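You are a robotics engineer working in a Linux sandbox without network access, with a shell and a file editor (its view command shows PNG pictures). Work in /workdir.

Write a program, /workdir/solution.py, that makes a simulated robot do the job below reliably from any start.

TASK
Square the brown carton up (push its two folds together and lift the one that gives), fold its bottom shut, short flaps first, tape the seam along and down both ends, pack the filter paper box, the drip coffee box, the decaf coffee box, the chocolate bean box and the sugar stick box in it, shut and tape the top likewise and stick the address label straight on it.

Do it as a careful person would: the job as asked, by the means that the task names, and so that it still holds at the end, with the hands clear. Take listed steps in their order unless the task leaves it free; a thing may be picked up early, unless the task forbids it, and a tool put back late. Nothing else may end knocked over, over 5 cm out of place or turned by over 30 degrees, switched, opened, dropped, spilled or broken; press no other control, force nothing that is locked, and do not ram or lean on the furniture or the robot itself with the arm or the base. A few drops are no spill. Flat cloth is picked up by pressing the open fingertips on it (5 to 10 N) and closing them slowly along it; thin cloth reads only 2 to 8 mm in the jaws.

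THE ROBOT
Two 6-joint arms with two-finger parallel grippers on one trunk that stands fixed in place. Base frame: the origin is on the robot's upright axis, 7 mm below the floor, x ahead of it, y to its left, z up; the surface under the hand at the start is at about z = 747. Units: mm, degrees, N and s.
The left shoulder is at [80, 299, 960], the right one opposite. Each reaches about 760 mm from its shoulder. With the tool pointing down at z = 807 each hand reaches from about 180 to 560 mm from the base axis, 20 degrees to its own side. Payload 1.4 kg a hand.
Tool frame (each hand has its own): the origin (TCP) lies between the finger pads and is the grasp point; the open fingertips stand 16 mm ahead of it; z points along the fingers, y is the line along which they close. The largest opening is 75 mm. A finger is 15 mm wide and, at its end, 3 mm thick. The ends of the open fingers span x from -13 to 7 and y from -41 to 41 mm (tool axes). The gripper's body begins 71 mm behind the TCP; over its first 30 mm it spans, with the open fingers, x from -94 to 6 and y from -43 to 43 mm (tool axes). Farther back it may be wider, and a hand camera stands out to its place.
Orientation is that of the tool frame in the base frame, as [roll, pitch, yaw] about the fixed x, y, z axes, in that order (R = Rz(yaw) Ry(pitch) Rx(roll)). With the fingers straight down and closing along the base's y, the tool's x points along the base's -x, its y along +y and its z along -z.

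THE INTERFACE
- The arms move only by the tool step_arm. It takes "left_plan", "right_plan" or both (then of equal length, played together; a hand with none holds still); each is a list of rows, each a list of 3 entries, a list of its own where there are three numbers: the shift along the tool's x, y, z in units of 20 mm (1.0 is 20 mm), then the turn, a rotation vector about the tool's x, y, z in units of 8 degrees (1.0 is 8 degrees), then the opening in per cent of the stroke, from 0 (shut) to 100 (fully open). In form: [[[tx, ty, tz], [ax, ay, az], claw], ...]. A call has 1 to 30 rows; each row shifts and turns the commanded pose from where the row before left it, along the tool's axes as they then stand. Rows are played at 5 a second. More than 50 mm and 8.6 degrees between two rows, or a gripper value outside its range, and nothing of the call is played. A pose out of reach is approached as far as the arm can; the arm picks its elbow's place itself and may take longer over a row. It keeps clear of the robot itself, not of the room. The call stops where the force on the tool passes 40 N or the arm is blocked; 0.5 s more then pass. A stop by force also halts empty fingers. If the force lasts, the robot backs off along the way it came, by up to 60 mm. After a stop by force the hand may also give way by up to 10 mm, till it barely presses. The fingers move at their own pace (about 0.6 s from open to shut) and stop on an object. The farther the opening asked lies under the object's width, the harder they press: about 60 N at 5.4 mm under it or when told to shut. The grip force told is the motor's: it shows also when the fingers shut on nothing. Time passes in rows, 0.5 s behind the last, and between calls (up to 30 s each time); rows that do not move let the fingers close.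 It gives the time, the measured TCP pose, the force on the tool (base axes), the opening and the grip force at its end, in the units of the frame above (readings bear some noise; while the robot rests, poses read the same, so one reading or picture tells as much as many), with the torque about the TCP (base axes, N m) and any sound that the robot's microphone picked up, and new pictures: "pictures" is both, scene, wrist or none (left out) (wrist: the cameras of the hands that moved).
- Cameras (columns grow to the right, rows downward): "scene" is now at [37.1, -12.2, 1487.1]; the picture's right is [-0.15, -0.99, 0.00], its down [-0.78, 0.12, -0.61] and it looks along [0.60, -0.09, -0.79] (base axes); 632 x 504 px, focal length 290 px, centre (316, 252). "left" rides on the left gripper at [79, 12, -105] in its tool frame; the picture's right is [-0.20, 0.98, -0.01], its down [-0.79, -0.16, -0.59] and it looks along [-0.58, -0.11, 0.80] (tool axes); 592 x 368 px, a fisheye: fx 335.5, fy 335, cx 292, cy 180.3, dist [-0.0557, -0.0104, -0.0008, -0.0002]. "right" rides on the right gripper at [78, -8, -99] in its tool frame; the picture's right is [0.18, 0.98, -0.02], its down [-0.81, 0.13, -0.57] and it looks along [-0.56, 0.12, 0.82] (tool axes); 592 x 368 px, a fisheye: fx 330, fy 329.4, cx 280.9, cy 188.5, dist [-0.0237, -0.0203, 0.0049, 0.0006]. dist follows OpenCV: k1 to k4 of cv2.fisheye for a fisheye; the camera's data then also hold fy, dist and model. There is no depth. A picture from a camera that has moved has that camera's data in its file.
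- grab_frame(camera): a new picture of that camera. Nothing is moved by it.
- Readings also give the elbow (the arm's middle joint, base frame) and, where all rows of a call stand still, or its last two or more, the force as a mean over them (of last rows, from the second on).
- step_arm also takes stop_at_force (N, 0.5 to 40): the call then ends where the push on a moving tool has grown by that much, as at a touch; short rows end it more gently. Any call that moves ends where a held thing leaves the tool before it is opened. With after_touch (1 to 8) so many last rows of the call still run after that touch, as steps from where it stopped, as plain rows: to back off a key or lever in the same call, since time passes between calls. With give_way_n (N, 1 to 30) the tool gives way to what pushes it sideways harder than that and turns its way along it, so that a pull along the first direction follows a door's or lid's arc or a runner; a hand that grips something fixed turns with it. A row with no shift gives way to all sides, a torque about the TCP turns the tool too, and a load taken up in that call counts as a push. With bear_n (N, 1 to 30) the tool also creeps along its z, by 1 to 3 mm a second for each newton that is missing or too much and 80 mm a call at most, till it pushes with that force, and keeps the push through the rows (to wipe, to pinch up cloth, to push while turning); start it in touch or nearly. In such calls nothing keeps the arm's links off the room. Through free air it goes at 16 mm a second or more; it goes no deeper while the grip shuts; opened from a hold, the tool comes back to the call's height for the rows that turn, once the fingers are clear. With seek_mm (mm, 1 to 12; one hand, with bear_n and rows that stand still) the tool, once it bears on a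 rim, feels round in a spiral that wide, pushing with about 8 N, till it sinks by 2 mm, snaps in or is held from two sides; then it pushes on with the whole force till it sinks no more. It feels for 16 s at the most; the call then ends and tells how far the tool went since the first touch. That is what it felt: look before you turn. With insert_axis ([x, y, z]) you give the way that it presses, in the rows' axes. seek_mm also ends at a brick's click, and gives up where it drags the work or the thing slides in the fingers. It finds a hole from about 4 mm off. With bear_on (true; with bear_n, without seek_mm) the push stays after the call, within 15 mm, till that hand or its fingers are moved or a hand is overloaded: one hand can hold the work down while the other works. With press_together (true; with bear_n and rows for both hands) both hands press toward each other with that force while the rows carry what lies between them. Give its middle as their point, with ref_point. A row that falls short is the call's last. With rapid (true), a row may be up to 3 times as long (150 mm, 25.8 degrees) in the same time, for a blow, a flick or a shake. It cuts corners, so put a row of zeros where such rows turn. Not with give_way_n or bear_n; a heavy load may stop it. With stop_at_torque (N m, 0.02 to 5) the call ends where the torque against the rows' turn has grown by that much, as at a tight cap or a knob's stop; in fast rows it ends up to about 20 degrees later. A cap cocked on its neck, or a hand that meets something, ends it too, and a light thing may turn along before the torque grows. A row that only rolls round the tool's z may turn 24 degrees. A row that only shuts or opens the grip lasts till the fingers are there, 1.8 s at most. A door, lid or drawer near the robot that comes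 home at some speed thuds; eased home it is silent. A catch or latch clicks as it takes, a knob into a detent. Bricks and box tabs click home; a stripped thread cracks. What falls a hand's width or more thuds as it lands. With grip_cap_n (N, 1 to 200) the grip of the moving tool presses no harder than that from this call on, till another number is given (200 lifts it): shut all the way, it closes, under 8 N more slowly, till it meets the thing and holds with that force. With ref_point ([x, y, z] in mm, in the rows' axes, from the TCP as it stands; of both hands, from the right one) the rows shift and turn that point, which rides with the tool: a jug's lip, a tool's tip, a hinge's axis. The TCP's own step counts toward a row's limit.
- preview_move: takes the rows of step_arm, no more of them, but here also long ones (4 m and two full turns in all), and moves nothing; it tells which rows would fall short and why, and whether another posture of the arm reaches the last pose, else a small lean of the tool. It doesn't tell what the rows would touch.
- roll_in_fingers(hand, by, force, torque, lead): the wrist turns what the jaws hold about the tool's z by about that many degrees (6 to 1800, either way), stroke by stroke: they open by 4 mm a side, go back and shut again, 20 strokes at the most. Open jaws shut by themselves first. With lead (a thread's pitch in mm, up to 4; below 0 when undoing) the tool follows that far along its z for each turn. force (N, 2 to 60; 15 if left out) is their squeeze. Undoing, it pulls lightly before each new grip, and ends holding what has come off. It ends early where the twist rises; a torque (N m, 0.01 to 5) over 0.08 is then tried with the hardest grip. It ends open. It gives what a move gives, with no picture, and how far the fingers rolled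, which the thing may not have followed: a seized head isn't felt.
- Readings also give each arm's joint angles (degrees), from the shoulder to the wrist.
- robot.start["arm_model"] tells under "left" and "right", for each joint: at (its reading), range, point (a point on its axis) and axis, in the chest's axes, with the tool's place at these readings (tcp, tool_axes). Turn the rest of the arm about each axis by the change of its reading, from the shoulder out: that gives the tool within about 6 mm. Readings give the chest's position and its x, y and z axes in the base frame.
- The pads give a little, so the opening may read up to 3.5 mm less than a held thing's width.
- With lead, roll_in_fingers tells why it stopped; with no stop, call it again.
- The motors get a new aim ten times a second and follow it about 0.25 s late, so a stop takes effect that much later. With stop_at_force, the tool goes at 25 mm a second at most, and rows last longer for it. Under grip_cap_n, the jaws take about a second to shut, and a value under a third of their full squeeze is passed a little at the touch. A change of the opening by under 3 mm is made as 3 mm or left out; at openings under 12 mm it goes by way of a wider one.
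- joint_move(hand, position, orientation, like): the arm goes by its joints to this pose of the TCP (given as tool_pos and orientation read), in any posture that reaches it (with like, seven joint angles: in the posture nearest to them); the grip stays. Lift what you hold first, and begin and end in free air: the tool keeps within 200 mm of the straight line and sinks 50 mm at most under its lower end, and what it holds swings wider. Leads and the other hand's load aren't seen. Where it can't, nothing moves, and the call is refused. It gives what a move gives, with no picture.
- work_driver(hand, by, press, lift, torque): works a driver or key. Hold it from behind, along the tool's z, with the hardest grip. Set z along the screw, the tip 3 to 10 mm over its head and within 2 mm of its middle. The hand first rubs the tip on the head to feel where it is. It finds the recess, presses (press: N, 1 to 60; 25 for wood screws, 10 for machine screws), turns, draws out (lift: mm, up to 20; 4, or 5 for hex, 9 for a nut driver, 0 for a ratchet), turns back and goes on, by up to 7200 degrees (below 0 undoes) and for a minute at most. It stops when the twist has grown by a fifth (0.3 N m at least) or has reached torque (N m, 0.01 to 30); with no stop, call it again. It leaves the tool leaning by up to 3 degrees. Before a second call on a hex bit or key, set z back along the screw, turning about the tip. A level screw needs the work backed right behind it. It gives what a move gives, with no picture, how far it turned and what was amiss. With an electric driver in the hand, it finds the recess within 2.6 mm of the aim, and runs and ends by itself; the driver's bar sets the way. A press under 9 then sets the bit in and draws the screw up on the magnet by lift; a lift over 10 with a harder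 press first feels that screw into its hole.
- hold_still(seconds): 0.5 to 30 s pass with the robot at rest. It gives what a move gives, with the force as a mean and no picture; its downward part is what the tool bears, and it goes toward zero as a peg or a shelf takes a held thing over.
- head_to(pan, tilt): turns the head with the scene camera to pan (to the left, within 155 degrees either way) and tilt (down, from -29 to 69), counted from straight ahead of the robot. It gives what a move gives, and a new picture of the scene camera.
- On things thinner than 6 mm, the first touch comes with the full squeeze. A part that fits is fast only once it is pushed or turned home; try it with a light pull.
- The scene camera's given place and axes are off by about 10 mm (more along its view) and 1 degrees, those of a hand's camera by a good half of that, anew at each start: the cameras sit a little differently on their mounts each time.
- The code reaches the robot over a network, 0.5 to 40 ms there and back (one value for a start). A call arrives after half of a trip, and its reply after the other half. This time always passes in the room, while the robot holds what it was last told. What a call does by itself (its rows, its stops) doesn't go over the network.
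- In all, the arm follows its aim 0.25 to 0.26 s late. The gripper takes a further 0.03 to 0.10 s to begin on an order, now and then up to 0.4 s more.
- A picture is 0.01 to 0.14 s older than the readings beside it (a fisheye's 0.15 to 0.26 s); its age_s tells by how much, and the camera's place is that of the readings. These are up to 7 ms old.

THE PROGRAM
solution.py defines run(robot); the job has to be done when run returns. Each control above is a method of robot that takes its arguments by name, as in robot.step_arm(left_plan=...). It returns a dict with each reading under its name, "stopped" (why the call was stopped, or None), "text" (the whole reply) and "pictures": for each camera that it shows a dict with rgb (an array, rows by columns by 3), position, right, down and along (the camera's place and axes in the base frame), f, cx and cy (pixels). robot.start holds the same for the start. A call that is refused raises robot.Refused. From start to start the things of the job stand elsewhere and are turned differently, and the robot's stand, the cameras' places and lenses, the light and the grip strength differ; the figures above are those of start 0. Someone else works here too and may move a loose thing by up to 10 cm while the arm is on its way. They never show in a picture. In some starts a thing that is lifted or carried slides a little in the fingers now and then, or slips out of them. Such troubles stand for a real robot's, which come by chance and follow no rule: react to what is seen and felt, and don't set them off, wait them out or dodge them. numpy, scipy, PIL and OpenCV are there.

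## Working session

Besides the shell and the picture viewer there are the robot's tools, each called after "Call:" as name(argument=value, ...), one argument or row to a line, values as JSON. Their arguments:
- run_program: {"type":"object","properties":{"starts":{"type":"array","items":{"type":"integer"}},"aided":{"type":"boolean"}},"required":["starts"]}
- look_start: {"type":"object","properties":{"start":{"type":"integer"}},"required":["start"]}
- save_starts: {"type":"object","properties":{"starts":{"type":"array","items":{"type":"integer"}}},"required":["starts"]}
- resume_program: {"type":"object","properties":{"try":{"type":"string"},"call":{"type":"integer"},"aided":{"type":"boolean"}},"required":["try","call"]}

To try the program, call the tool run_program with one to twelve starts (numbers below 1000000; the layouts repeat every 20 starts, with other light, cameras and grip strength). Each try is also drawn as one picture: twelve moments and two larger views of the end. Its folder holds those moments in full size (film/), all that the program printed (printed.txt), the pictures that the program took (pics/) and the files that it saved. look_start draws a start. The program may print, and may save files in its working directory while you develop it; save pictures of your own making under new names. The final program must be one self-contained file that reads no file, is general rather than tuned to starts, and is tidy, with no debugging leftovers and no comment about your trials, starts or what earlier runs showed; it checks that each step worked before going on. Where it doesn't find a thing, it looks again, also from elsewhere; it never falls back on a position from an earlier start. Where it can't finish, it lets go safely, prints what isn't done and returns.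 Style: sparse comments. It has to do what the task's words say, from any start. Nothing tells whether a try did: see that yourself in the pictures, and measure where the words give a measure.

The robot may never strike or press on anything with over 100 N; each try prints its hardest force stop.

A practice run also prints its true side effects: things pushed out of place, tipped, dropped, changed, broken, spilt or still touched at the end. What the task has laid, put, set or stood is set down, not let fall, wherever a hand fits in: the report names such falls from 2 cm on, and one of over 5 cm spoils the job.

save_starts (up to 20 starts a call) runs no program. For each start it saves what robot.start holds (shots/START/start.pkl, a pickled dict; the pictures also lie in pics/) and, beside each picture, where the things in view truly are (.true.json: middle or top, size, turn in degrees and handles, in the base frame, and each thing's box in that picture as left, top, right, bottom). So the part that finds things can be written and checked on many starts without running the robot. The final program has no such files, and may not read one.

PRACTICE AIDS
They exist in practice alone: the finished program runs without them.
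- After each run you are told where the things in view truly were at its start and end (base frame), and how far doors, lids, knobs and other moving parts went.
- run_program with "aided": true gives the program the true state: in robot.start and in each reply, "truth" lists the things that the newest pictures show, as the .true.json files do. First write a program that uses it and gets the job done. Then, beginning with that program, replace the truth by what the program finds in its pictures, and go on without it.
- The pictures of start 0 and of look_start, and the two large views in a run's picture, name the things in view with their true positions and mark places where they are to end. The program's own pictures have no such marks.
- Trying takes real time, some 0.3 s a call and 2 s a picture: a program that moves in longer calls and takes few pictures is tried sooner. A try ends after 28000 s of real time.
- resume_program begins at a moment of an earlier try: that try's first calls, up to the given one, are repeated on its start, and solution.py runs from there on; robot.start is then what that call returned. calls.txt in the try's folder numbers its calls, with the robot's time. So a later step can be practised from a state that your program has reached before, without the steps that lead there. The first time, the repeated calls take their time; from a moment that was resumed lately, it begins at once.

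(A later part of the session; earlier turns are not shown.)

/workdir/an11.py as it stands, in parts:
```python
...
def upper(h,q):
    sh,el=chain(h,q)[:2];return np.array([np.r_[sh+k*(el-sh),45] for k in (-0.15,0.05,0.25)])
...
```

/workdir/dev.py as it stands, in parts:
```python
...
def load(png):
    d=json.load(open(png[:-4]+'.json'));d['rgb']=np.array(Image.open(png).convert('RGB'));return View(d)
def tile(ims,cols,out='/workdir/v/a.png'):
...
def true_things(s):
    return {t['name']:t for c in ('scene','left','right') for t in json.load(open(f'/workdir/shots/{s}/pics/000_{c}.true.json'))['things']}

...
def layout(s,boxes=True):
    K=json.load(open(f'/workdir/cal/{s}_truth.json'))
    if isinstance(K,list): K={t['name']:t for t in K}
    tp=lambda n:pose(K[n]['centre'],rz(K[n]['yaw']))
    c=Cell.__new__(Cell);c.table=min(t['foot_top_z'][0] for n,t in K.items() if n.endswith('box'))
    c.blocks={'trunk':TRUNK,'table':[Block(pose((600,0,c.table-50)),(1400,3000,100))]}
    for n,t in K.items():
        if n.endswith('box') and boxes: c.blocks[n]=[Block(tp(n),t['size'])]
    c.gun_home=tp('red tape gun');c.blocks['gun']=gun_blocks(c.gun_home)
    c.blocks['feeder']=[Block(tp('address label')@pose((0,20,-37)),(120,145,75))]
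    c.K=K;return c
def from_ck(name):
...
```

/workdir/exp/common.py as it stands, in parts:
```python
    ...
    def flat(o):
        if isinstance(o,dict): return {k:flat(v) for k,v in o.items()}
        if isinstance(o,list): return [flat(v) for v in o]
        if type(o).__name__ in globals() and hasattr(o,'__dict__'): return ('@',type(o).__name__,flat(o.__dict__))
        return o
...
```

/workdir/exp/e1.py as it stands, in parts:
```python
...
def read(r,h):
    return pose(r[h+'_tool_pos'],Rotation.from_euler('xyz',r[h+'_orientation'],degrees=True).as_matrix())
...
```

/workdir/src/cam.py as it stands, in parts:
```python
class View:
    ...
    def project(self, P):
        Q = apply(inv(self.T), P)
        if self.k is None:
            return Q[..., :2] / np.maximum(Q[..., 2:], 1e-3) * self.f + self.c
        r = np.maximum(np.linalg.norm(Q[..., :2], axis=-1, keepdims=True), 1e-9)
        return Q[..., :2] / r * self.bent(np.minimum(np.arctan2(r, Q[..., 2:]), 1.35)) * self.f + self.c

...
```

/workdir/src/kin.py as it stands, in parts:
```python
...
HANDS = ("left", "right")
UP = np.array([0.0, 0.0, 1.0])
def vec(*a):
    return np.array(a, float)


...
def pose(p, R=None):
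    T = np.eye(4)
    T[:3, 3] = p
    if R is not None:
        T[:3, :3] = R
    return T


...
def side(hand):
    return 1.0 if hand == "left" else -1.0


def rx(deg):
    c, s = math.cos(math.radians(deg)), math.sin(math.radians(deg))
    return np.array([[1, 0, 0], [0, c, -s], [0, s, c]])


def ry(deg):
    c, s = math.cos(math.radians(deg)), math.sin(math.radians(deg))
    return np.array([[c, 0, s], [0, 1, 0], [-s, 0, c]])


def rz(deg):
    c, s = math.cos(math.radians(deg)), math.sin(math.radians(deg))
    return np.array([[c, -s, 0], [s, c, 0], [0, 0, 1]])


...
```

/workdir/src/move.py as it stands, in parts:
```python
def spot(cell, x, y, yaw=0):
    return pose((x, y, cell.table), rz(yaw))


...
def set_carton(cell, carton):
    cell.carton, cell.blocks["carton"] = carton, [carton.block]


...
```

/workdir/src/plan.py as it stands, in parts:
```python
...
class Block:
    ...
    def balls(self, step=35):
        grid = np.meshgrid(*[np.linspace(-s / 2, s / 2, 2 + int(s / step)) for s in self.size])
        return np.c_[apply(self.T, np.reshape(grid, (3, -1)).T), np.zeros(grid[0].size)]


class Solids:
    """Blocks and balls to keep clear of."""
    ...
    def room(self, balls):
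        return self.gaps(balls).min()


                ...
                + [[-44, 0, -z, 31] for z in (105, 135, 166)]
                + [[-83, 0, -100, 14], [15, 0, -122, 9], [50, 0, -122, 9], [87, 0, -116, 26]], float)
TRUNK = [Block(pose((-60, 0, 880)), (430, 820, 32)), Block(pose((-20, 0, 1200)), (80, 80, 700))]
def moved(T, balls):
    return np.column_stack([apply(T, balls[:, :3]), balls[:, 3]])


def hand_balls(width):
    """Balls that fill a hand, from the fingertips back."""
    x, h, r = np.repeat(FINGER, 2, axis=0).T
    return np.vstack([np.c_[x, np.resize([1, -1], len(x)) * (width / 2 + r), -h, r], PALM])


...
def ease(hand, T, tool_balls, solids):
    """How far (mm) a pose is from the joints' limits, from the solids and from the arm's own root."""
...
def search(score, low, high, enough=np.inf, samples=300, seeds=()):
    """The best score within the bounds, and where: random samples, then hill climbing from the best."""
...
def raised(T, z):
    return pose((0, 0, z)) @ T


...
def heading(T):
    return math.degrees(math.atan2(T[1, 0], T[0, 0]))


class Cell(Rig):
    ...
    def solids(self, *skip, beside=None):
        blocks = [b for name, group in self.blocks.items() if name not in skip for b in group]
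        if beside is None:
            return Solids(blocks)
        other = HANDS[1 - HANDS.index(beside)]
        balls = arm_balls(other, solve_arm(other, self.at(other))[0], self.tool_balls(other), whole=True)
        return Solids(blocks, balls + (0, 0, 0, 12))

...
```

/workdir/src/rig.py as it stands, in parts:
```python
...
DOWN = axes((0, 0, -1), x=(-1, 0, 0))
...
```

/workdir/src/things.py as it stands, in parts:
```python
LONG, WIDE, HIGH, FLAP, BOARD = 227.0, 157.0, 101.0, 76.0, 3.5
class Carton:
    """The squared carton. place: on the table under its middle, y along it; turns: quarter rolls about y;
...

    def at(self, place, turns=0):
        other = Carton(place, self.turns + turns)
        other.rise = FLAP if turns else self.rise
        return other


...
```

Call:
resume_program(
  try="056_start0",
  call=210,
)

```text
start 0: the program ran to its end; ended at 494 s after 14 calls; force stops 0; side effects: none; picture: runs/057_start0/film.png
truly, at the start (base frame, mm): brown carton middle [436.0, 54.0, 748.0], turned -94.0 degrees; filter paper box middle [618.0, 102.0, 761.0], turned 123.0 degrees; brown carton inside top [392.0, 57.0, 825.0], turned -94.0 degrees; drip coffee box middle [556.0, 224.0, 767.0], turned -10.0 degrees; decaf coffee box middle [620.0, 367.0, 767.0], turned 90.0 degrees; chocolate bean box middle [439.0, 298.0, 764.0], turned 178.0 degrees; sugar stick box middle [324.0, 360.0, 762.0], turned 8.0 degrees; address label middle [374.0, -428.0, 822.0], turned -94.0 degrees; brown carton back bottom flap middle [338.0, -90.0, 758.0], turned to 0.0 degrees (shut 90.0, open 0.0); brown carton front bottom flap middle [348.0, 60.0, 748.0], turned to 0.0 degrees (shut 90.0, open 0.0); brown carton back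 wall middle [427.0, -95.0, 758.0], turned to 178.0 degrees (shut 90.0, open 0.0); brown carton left bottom flap middle [354.0, 95.0, 755.0], turned to 0.0 degrees (shut 90.0, open 0.0); brown carton left wall middle [439.0, 89.0, 755.0], turned to 2.0 degrees (shut 90.0, open 0.0); brown carton back top flap middle [516.0, -101.0, 758.0], turned to 0.0 degrees (shut 90.0, open 0.0); brown carton front top flap middle [525.0, 49.0, 748.0], turned to 0.0 degrees (shut 90.0, open 0.0); brown carton left top flap middle [523.0, 84.0, 755.0], turned to 0.0 degrees (shut 90.0, open 0.0)
truly, at the end (base frame, mm): brown carton middle [518.0, 30.0, 902.0], turned -88.0 degrees; address label middle [374.0, -428.0, 822.0], turned -94.0 degrees; label feeder middle [407.0, -430.0, 784.0], turned -94.0 degrees; red tape gun middle [469.0, -285.0, 776.0], turned 5.0 degrees; brown carton right top flap middle [438.0, -88.0, 825.0], turned to 0.4 degrees (shut 90.0, open 0.0); roast sample tin middle [350.0, -766.0, 778.0], turned -94.0 degrees; brown carton right wall middle [522.0, -85.0, 825.0], turned to 87.4 degrees (shut 90.0, open 0.0); brown carton back bottom flap middle [569.0, 26.0, 787.0], turned to 90.0 degrees (shut 90.0, open 0.0); brown carton back top flap middle [429.0, 20.0, 749.0], turned to 0.7 degrees (shut 90.0, open 0.0); brown carton back wall middle [518.0, 24.0, 748.0], turned to 92.6 degrees (shut 90.0, open 0.0); roast sample tin middle [345.0, -841.0, 778.0], turned -94.0 degrees; riser post middle [525.0, -780.0, 808.0], turned -94.0 degrees
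truly, parts that move: brown carton back bottom flap turns from 90 (shut) to 0 (open) degrees: 0 at the start, 0 to 90.1 on the way, 90 at the end; brown carton front bottom flap turns from 90 (shut) to 0 (open) degrees: 0 at the start, 0 to 90.4 on the way, 90.4 at the end; brown carton back wall turns from 90 (shut) to 0 (open) degrees: 178 at the start, 92.6 to 178 on the way, 92.6 at the end; brown carton left bottom flap turns from 90 (shut) to 0 (open) degrees: 0 at the start, 0 to 93.6 on the way, 92 at the end; brown carton left wall turns from 90 (shut) to 0 (open) degrees: 2 at the start, 2 to 87.4 on the way, 87.4 at the end; brown carton back top flap turns from 90 (shut) to 0 (open) degrees: 0 at the start, 0 to 0.7 on the way, 0.7 at the end; brown carton front top flap turns from 90 (shut) to 0 (open) degrees: 0 at the start, -0.2 to 1.3 on the way, -0.2 at the end; brown carton left top flap turns from 90 (shut) to 0 (open) degrees: 0 at the start, 0 to 1.3 on the way, 1.3 at the end
```

```bash
cd /workdir && ./L; cat > an13.py <<'E'
from dev import *
ims=[]
for d,L in pickle.load(open('ck/hand.pkl','rb')):
    v=View.__new__(View);v.__dict__.update(d);k=1.5 if v.camera!='scene' else 3
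    im=cv2.resize((255*(v.rgb/255.)**0.5).astype(np.uint8),None,fx=k,fy=k,interpolation=cv2.INTER_CUBIC)
    B=moved(L,hand_balls(56));P=(v.project(B[:,:3])+.5)*k
    for b,p in zip(B,P):
        r=b[3]/np.linalg.norm(b[:3]-v.T[:3,3])*v.f[0]*k
        cv2.circle(im,tuple(p.astype(int)),int(r),(255,0,0),1)
    c=P.mean(0).astype(int);x0,y0=max(0,c[0]-330),max(0,c[1]-276)
    ims.append(im[y0:y0+552,x0:x0+660])
tile(ims,2)
E
python3 an13.py
```

```text
runs/057_start0
(210, 0, 0) 5.2749903337576
(60, -230, -30) 25.396198411754426
(60, 230, -30) 36.03562202100282
```

View /workdir/v/a.png

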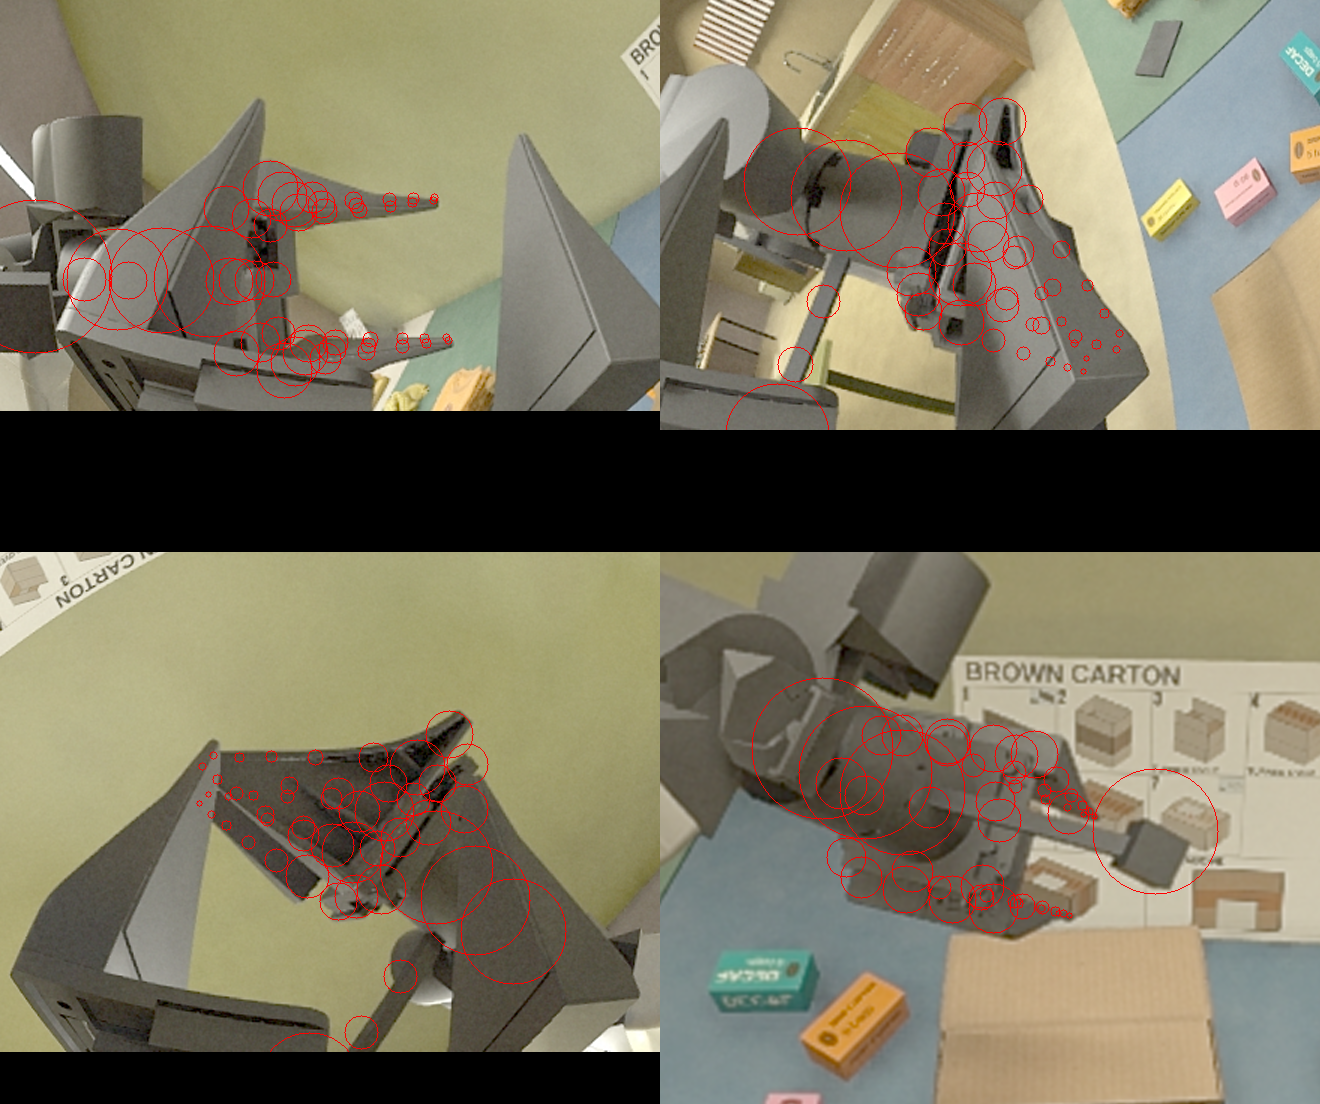

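```bash
cd /workdir && ls runs/057*/film runs/057*/pics | head -40; sed -n '195,212p' runs/057*/calls.txt | tr '\n' ';'; echo; sed -n '195,212p' runs/056*/calls.txt | tr '\n' ';'
```

```text
runs/057_start0/film:
00_250s.png
01_266s.png
02_296s.png
03_316s.png
04_353s.png
05_372s.png
06_416s.png
07_439s.png
08_479s.png
09_491s.png
10_494s.png
11_494s.png

runs/057_start0/pics:
263_scene.json
263_scene.png
267_right.json
267_right.png
270_right.json
270_right.png
274_right.json
274_right.png
276_scene.json
276_scene.png
277_scene.json
277_scene.png
278_scene.json
278_scene.png
195 430.9 s step_arm;196 439.3 s step_arm;197 440.9 s step_arm;198 441.6 s step_arm;199 442.9 s step_arm;200 442.9 s grab_frame;201 446.0 s step_arm;202 446.0 s grab_frame;203 450.0 s step_arm;204 450.0 s grab_frame;205 451.0 s step_arm;206 452.3 s step_arm;207 453.9 s step_arm;208 453.9 s grab_frame;209 453.9 s grab_frame;210 453.9 s grab_frame;211 456.5 s step_arm;212 460.0 s step_arm;
195 430.8 s step_arm;196 439.3 s step_arm;197 440.9 s step_arm;198 441.6 s step_arm;199 443.1 s step_arm;200 443.1 s grab_frame;201 446.2 s step_arm;202 446.2 s grab_frame;203 450.2 s step_arm;204 450.2 s grab_frame;205 451.1 s step_arm;206 452.4 s step_arm;207 454.0 s step_arm;208 454.0 s grab_frame;209 454.0 s grab_frame;210 454.0 s grab_frame;211 456.8 s head_to;
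```

View /workdir/runs/057_start0/film.png

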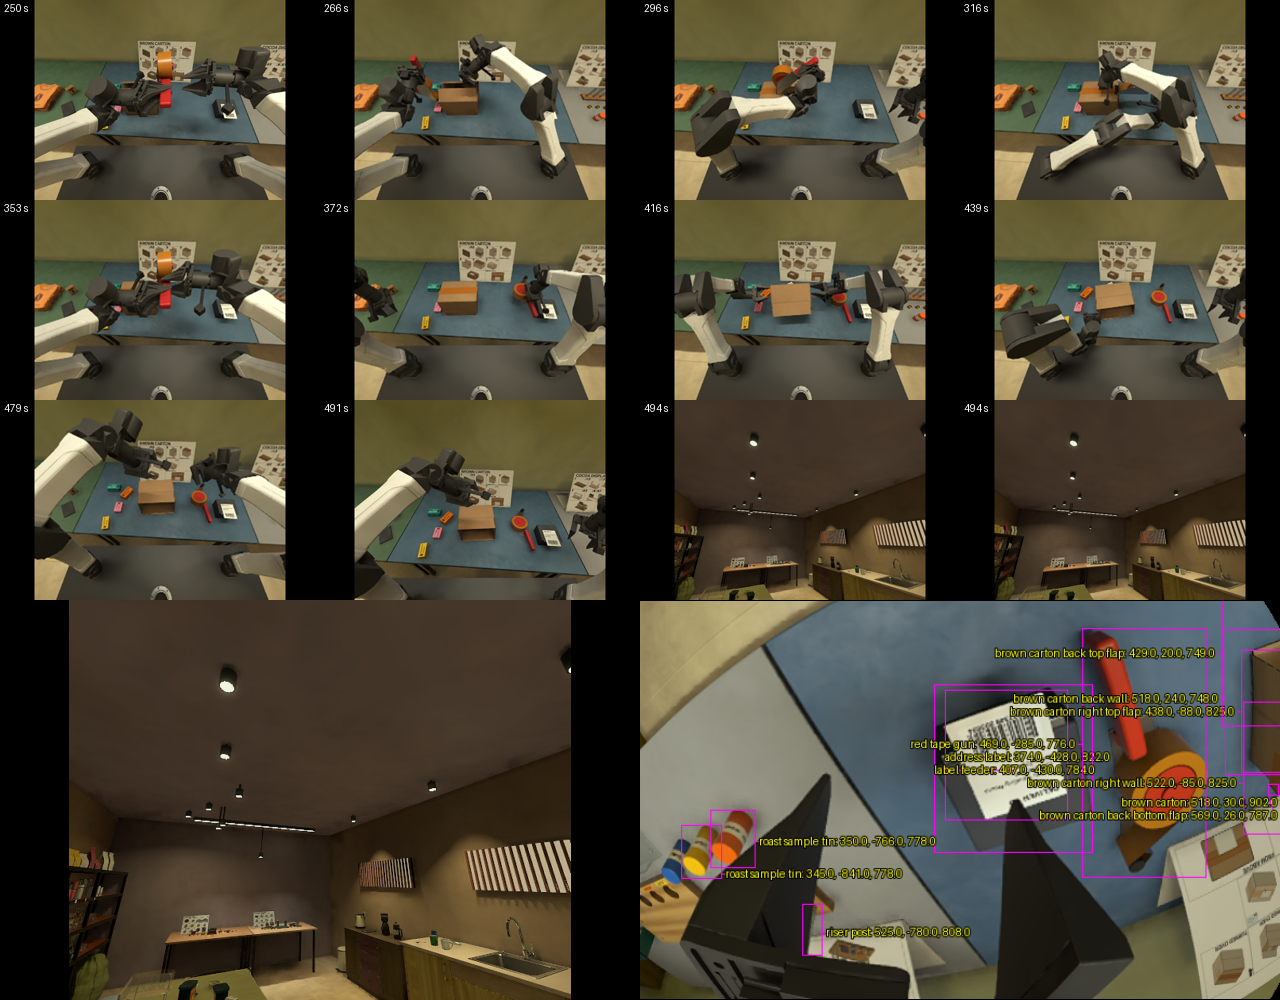

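```bash
cd /workdir
sed -i 's/\[87, 0, -116, 26\]/[87, 0, -114, 24]/' src/plan.py
python3 - <<'E'
s=open('src/things.py').read()
s=s.replace('''    def at(self, place, turns=0):''','''    def hinge(self, bearing):
        """The frame of the flap's hinge that lies this way from the middle: x outward, z up."""
        reach, drop = ((WIDE - BOARD) / 2, 0) if bearing % 180 == 0 else ((LONG - BOARD) / 2, 4)
        return self.rim @ pose(rz(bearing) @ vec(reach, 0, -drop), rz(bearing))

    def panels(self, angles=(0, 0, 0, 0)):
        """Floor, walls and flaps (far, left, near, right) of the standing carton; None leaves a flap out."""
        blocks = [Block(raised(self.rim, -HIGH), (WIDE, LONG, 2 * BOARD))]
        for bearing, angle in zip((0, 90, 180, 270), angles):
            H, length = self.hinge(bearing), WIDE if bearing % 180 else LONG
            blocks.append(Block(raised(H, 2 - HIGH / 2), (BOARD, length, HIGH - 4)))
            if angle is not None:
                blocks.append(Block(H @ pose(ry(-angle) @ (0, 0, FLAP / 2), ry(-angle)), (BOARD, length, FLAP)))
        return blocks

    def at(self, place, turns=0):''')
s+='''

BOXES = {"filter paper box": vec(100, 55, 28), "drip coffee box": vec(95, 52, 40), "decaf coffee box": vec(95, 52, 40),
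         "chocolate bean box": vec(75, 48, 34), "sugar stick box": vec(85, 40, 30)}
'''
open('src/things.py','w').write(s)
E
cat > an13.py <<'E'
from dev import *
from multiprocessing import Pool
c=layout(0,False)
def box_grip(size,along,pitch): return pose((along,0,21-size[2]/2),ry(-pitch)@DOWN)
def way(c,size,slot,flip,roll,dy):
    x,y,z=slot;s=np.sign(x);out=[]
    for dz in (0,25,50,80,120,160,200):
        p=vec(x-s*min(abs(x),dz*math.tan(math.radians(roll))),y+dy*min(dz/50,1),z+size[2]/2+dz+size[1]/2*math.sin(math.radians(roll)))
        out.append(c.carton.place@pose(p,ry(-s*roll)@rz(-90+180*flip)))
    return out
def f(a):
    P,n,slot,others,hand,flip=a;size=list(BOXES.values())[n]
    set_carton(c,Carton(spot(c,*P),3))
    S=Solids(c.carton.panels()[1:]+[Block(c.carton.place@pose((x,y,z+list(BOXES.values())[k][2]/2),rz(90)),list(BOXES.values())[k]) for k,(x,y,z) in others])
    W=c.solids('carton');balls=hand_balls(size[1]+5)
    def score(v):
        H=box_grip(size,*v[:2]);Ts=[B@H for B in way(c,size,slot,flip,*v[2:])]
        return min(min(ease(hand,T,balls,S) for T in Ts),W.room(moved(Ts[0],balls[16:]))-7)-0.15*v[2]
    val,v=search(score,(-28,-35,0,-25*(slot[1]>0)),(28,52,16,25*(slot[1]<0)),samples=150)
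    return P,n,slot,hand,flip,round(val+.15*v[2],1),v.round()
A=[]
for P in ((460,130,0),(425,60,0)):
  for hand,flip in (('left',0),('left',1),('right',0),('right',1)):
    A+=[(P,0,(33,-54,7),[],hand,flip),(P,1,(-32,-54,7),[(0,(33,-54,7))],hand,flip),(P,2,(-32,54,7),[(0,(33,-54,7)),(1,(-32,-54,7))],hand,flip)]
for r in Pool(2).map(f,A): print(*r)
E
time python3 an13.py
```

```text
(460, 130, 0) 0 (33, -54, 7) left 0 4.2 [-2. 31. 16.  0.]
(460, 130, 0) 1 (-32, -54, 7) left 0 -1.7 [ 6. 34. 10.  9.]
(460, 130, 0) 2 (-32, 54, 7) left 0 -4.2 [ 17.  26.   7. -12.]
(460, 130, 0) 0 (33, -54, 7) left 1 1.2 [-24.   2.  13.  18.]
(460, 130, 0) 1 (-32, -54, 7) left 1 -7.6 [28. -9.  4.  0.]
(460, 130, 0) 2 (-32, 54, 7) left 1 -7.6 [ 23. -18.   4.  -5.]
(460, 130, 0) 0 (33, -54, 7) right 0 -103.1 [ 28. -29.   0.   0.]
(460, 130, 0) 1 (-32, -54, 7) right 0 -107.4 [ 28. -29.   0.   0.]
(460, 130, 0) 2 (-32, 54, 7) right 0 -118.0 [ 28. -21.   0. -24.]
(460, 130, 0) 0 (33, -54, 7) right 1 -1.9 [ 2. 27. 11.  0.]
(460, 130, 0) 1 (-32, -54, 7) right 1 -15.0 [-8. 30.  0.  8.]
(460, 130, 0) 2 (-32, 54, 7) right 1 -19.8 [-17.  48.   0. -25.]
(425, 60, 0) 0 (33, -54, 7) left 0 4.2 [-2. 31. 16.  0.]
(425, 60, 0) 1 (-32, -54, 7) left 0 1.9 [ 5. 33. 13.  7.]
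(425, 60, 0) 2 (-32, 54, 7) left 0 -0.8 [26. 28. 10. -7.]
(425, 60, 0) 0 (33, -54, 7) left 1 1.5 [ 28. -13.  16.   9.]
(425, 60, 0) 1 (-32, -54, 7) left 1 -7.4 [ 28. -17.   6.  10.]
(425, 60, 0) 2 (-32, 54, 7) left 1 -6.0 [ -9. -33.   9.  -0.]
(425, 60, 0) 0 (33, -54, 7) right 0 -7.3 [ 28. -34.   0.   0.]
(425, 60, 0) 1 (-32, -54, 7) right 0 -7.4 [ 28. -34.   7.   0.]
(425, 60, 0) 2 (-32, 54, 7) right 0 -114.4 [ 28. -26.   0. -20.]
(425, 60, 0) 0 (33, -54, 7) right 1 5.4 [ 7. 16. 16.  1.]
(425, 60, 0) 1 (-32, -54, 7) right 1 -3.4 [26. 31.  8.  7.]
(425, 60, 0) 2 (-32, 54, 7) right 1 -6.1 [ 11.  39.   6. -16.]
real	0m9.080s
user	0m15.637s
sys	0m0.076s
```

```bash
cd /workdir && python3 - <<'E'
s=open('src/things.py').read()
a=s.index('    def panels');b=s.index('    def at(self')
s=s[:a]+'''    def shaft(self):
        """All that lies outside the open carton's walls and upright flaps."""
        return [Block(self.hinge(a) @ pose((150 - BOARD / 2, 0, FLAP - 100)), (300, 800, 200)) for a in (0, 90, 180, 270)]

'''+s[b:]
open('src/things.py','w').write(s)
E
cat > src/boxes.py <<'E'


# Across, along and above the table, in the carton: two side by side at its right end, one at its left, two on top.
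SLOTS = dict(zip(BOXES, ((33, -54, 7), (-31, -55, 7), (0, 50, 7), (24, -50, 35), (-24, -50, 47))))
BOX_GRIP_FORCE = 12


def box_grip(size, along, pitch, flip=0):
    return pose((0, 0, 0), rz(180 * flip)) @ pose((along, 0, max(21 - size[2] / 2, size[2] / 2 - 13)), ry(-pitch) @ DOWN)


def way_in(cell, name, roll, side_mid, shift, lean_mid, lean_top):
    """Poses of a box from above the carton down to its slot."""
    (x, y, z), size = SLOTS[name], BOXES[name]
    z += size[2] / 2 + size[1] / 2 * abs(math.sin(math.radians(roll)))
    top = HIGH + FLAP + 28 + size[2] / 2
    marks, keys = (z + 15, (z + top) / 2, top), np.transpose([(x, y, roll), (side_mid, y + shift, lean_mid), (0, y + shift, lean_top)])
    steps = [[np.interp(h, marks, key) for key in keys] + [h] for h in np.r_[np.linspace(top, z + 15, 7), z]]
    return [cell.carton.place @ pose((x, y, h), ry(-lean) @ rz(-90)) for x, y, lean, h in steps]


def packing_plan(cell, name, reach=lambda along, pitch: np.inf):
    size, balls = BOXES[name], hand_balls(BOXES[name][1] + 4)
    packed = [Block(cell.carton.place @ pose(vec(*SLOTS[n]) + BOXES[n][2] / 2 * UP, rz(90)), BOXES[n]) for n in cell.packed]
    solids, shaft = Solids(cell.carton.shaft() + packed + cell.blocks["table"]), Solids(cell.carton.shaft())
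    corners = Block(np.eye(4), size).balls(200)

    def score(v):
        value, grip = reach(*v[:2]), box_grip(size, *v[:2])
        for B, slack in zip(way_in(cell, name, *v[2:])[::-1], (6, 6, 4, 2, 0, 0, 0, 0)):
            if value > -40:
                value = min(value, ease("left", B @ grip, balls, solids) + slack, shaft.room(moved(B, corners)) + slack)
        return value - abs(v[2]) / 8

    x = SLOTS[name][0]
    seeds = [(along, pitch, x / 3, x / 3, 0, 0, 10) for along, pitch in ((10, 42), (25, -14))]
    value, v = search(score, (-26, -25, -16, -30, -15, -15, -15), (26, 48, 16, 30, 15, 15, 30), 14, 100, seeds)
    return value, v[:2], way_in(cell, name, *v[2:]), v
E
echo "kin cam rig calib plan things move tape boxes" > src/ORDER
cat > an13.py <<'E'
from dev import *
from multiprocessing import Pool
c=layout(0,False)
def f(P):
    set_carton(c,Carton(spot(c,*P),3));c.packed=[];s=str(P)
    for n in BOXES:
        val,_,_,v=packing_plan(c,n);c.packed.append(n);s+=' | %.0f %s'%(val+abs(v[2])/8,v[:3].round().astype(int))
    return s
for r in Pool(2).map(f,[(460,130,0),(425,60,0),(425,130,0),(400,60,0),(400,100,-10),(450,60,0),(450,60,-15),(380,130,0)]): print(r)
E
time python3 an13.py
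```

```text
(460, 130, 0) | 9 [13 40 16] | 7 [  1  34 -11] | 2 [ 26 -10   5] | 6 [-12  21   5] | 3 [17 36  0]
(425, 60, 0) | 9 [14 40 16] | 8 [ 19  48 -12] | 2 [ 26 -10  10] | 6 [-10  24   4] | 3 [22 38  0]
(425, 130, 0) | 9 [14 40 16] | 7 [ 14  39 -11] | 2 [ 25 -11   5] | 6 [-10  22   5] | 3 [-18  14   0]
(400, 60, 0) | 9 [15 40 16] | 8 [ 26  48 -12] | 2 [ 26 -10  11] | 6 [-11  24   4] | 3 [26 42  0]
(400, 100, -10) | 9 [13 39 16] | 7 [  1  32 -10] | 3 [ 21 -13   7] | 6 [-10  23   4] | 3 [25 42  0]
(450, 60, 0) | 9 [13 40 16] | 8 [ 12  41 -11] | 2 [ 26 -10   8] | 6 [-12  22   5] | 3 [-26   7   0]
(450, 60, -15) | 9 [13 40 16] | 6 [-16  22 -10] | 6 [ 18 -15  10] | 6 [-10  22   5] | 3 [-19  13   0]
(380, 130, 0) | 9 [15 40 16] | 8 [ 20  43 -12] | 2 [ 25 -11   8] | 6 [-9 22  5] | 3 [-20  13   0]
real	0m32.116s
user	1m3.128s
sys	0m0.080s
```

```bash
cd /workdir && python3 - <<'E'
s=open('src/boxes.py').read()
s=s.replace('(0, 50, 7), (24, -50, 35), (-24, -50, 47)','(0, 50, 7), (-22, -52, 47), (0, 42, 47)')
s+='''

def canted(B, roll):
    """A box tipped on one long edge, as it is held when the hand leans to the side."""
    return B @ pose((0, 0, 30 * abs(math.sin(math.radians(roll)))), rx(roll))


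def grasp_ease(cell, hand, name):
    """A measure of how well the hand gets at this box when it lies at B."""
    size, solids = BOXES[name], cell.solids(name, "table")
    balls = hand_balls(size[1] + 18)

    def measure(B, along, pitch, flip, roll):
        T = canted(B, roll) @ box_grip(size, along, pitch, flip)
        value = ease(hand, T, balls, solids)
        return (value if value < -100 else min(value, ease(hand, raised(T, 50), balls, solids))) - abs(roll) / 4

    return measure


def best_grasp(cell, hand, name):
    measure, B = grasp_ease(cell, hand, name), cell.blocks[name][0].T
    return search(lambda v: measure(B, v[0], v[1], v[2] > 0, v[3]), (-26, -25, -1, -12), (26, 48, 1, 12), 12, 60)
'''
open('src/boxes.py','w').write(s)
E
cat > an13.py <<'E'
from dev import *
from multiprocessing import Pool
def f(s):
    c=layout(s);k=c.K['brown carton'];C=pose(k['centre'],rz(k['yaw']+90));c.blocks['carton']=[Block(C@pose((0,-75,4)),(253,372,12))]
    o='%2d C(%d,%d,%d)'%(s,*k['centre'][:2],k['yaw']+90)
    for n in BOXES:
        B=c.blocks[n][0].T;v=[best_grasp(c,h,n)[0] for h in HANDS]
        o+=' | %3d,%3d %s'%(B[0,3],B[1,3],''.join(h[0].upper() if x>3 else h[0] if x>-50 else '-' for h,x in zip(HANDS,v)))
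    return o
for r in Pool(2).map(f,range(20)): print(r)
E
time python3 an13.py; python3 lay.py
```

```text
multiprocessing.pool.RemoteTraceback: 
"""
Traceback (most recent call last):
  File "/workdir/an13.py", line 4, in f
    c=layout(s);k=c.K['brown carton'];C=pose(k['centre'],rz(k['yaw']+90));c.blocks['carton']=[Block(C@pose((0,-75,4)),(253,372,12))]
                  ~~~^^^^^^^^^^^^^^^^
KeyError: 'brown carton'
"""

The above exception was the direct cause of the following exception:

Traceback (most recent call last):
  File "/workdir/an13.py", line 10, in <module>
    for r in Pool(2).map(f,range(20)): print(r)
             ~~~~~~~~~~~^^^^^^^^^^^^^
KeyError: 'brown carton'

real	0m2.748s
user	0m5.090s
sys	0m0.057s
```

View /workdir/v/a.png

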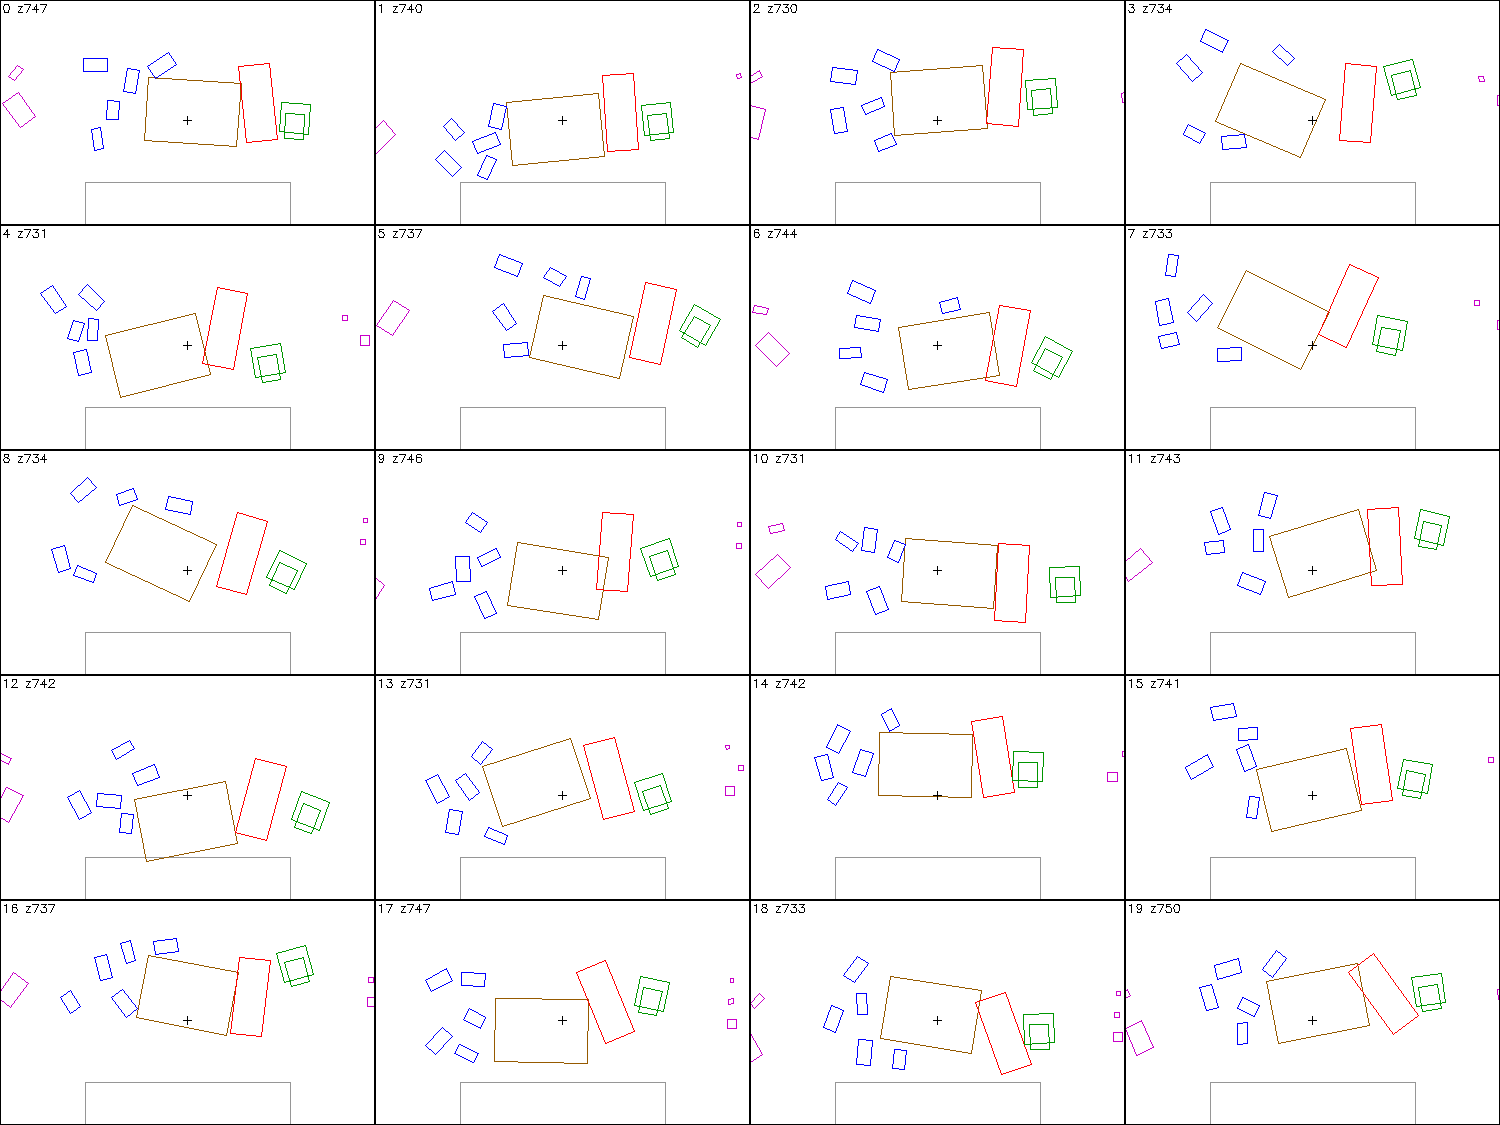

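```bash
cd /workdir && grep -n "truth\|true_things" lay.py | head -4; python3 - <<'E'
s=open('dev.py').read()
s=s.replace("    tp=lambda n:","    K={**true_things(s),**K}\n    tp=lambda n:")
open('dev.py','w').write(s)
E
time python3 an13.py
```

```text
5:    T=json.load(open(f'cal/{s}_truth.json'))
12:    T={**true_things(s),**T};c=T['brown carton inside'];C=pose(c['top'],rz(c['yaw']+90))@pose((44.5,0,0))multiprocessing.pool.RemoteTraceback: 
"""
Traceback (most recent call last):
  File "/workdir/an13.py", line 4, in f
    c=layout(s);k=c.K['brown carton'];C=pose(k['centre'],rz(k['yaw']+90));c.blocks['carton']=[Block(C@pose((0,-75,4)),(253,372,12))]
                  ~~~^^^^^^^^^^^^^^^^
KeyError: 'brown carton'
"""

The above exception was the direct cause of the following exception:

Traceback (most recent call last):
  File "/workdir/an13.py", line 10, in <module>
    for r in Pool(2).map(f,range(20)): print(r)
             ~~~~~~~~~~~^^^^^^^^^^^^^
KeyError: 'brown carton'

real	0m2.653s
user	0m4.935s
sys	0m0.065s
```

```bash
cd /workdir && python3 - <<'E'
s=open('dev.py').read()
s=s.replace("    c.K=K;return c","""    k=K['brown carton inside'];c.flat=pose((*k['top'][:2],c.table),rz(k['yaw']+90))@pose((44.5,0,0))
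    if boxes: c.blocks['carton']=[Block(c.flat@pose((0,-75,6)),(253,372,12))]
    c.K=K;return c""")
open('dev.py','w').write(s)
s=open('an13.py').read()
s=s.replace("k=c.K['brown carton'];C=pose(k['centre'],rz(k['yaw']+90));c.blocks['carton']=[Block(C@pose((0,-75,4)),(253,372,12))]","").replace("*k['centre'][:2],k['yaw']+90","*c.flat[:2,3],heading(c.flat)")
open('an13.py','w').write(s)
E
time python3 an13.py
```

```text
 0 C(436,53,-4) | 618,102 L- | 556,224 L- | 620,367 L- | 439,298 L- | 324,360 L-
 1 C(354,102,6) | 308,304 LR | 225,457 L- | 415,260 L- | 363,435 L- | 210,302 L-
 2 C(473,69,4) | 576,374 L- | 398,393 L- | 638,207 L- | 309,209 LR | 455,257 L-
 3 C(466,237,-23) | 716,393 -- | 608,492 L- | 312,315 LR | 344,473 L- | 660,116 L-
 4 C(340,190,14) | 581,535 L- | 589,383 L- | 331,420 L- | 456,446 L- | 461,378 L-
 5 C(448,-3,-13) | 717,216 -- | 381,185 LR | 511,231 Lr | 672, 30 -r | 629,-82 LR
 6 C(363,27,9) | 612,305 L- | 251,254 LR | 486,280 L- | 557,-51 LR | 367,349 L-
 7 C(533,222,-26) | 532,593 L- | 362,331 LR | 548,450 L- | 418,573 L- | 717,562 --
 8 C(497,174,-25) | 658, 33 -- | 444,505 L- | 719,417 -- | 692,243 -- | 383,409 L-
 9 C(365,93,-9) | 404,397 L- | 315,480 L- | 260,307 Lr | 590,344 L- | 449,294 L-
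10 C(391,26,-4) | 277,240 LR | 318,398 L- | 520,273 L- | 475,165 L- | 514,363 L-
11 C(443,29,17) | 346,245 LR | 657,179 L- | 597,368 L- | 489,391 L- | 518,215 L-
12 C(279,78,11) | 360,432 L- | 377,313 LR | 479,166 LR | 286,245 LR | 581,259 L-
13 C(427,174,18) | 425,499 L- | 292,434 L- | 433,380 L- | 568,323 L- | 235,265 LR
14 C(521,123,-1) | 623,397 L- | 528,298 L- | 510,453 L- | 700,188 L- | 405,401 L-
15 C(403,87,13) | 512,452 L- | 732,356 -- | 548,263 L- | 644,258 -- | 351,238 LR
16 C(513,73,-11) | 467,252 LR | 695, 86 -- | 611,336 L- | 472,468 L- | 672,237 L-
17 C(358,159,-1) | 316,493 L- | 563,357 L- | 559,493 L- | 406,351 L- | 265,384 L-
18 C(432,101,-9) | 270,292 L- | 602,326 L- | 404,416 L- | 243,152 LR | 464,303 L-
19 C(452,50,11) | 604,338 L- | 490,414 L- | 624,152 L- | 452,256 LR | 346,280 L-
real	0m3.219s
user	0m5.976s
sys	0m0.068s
```

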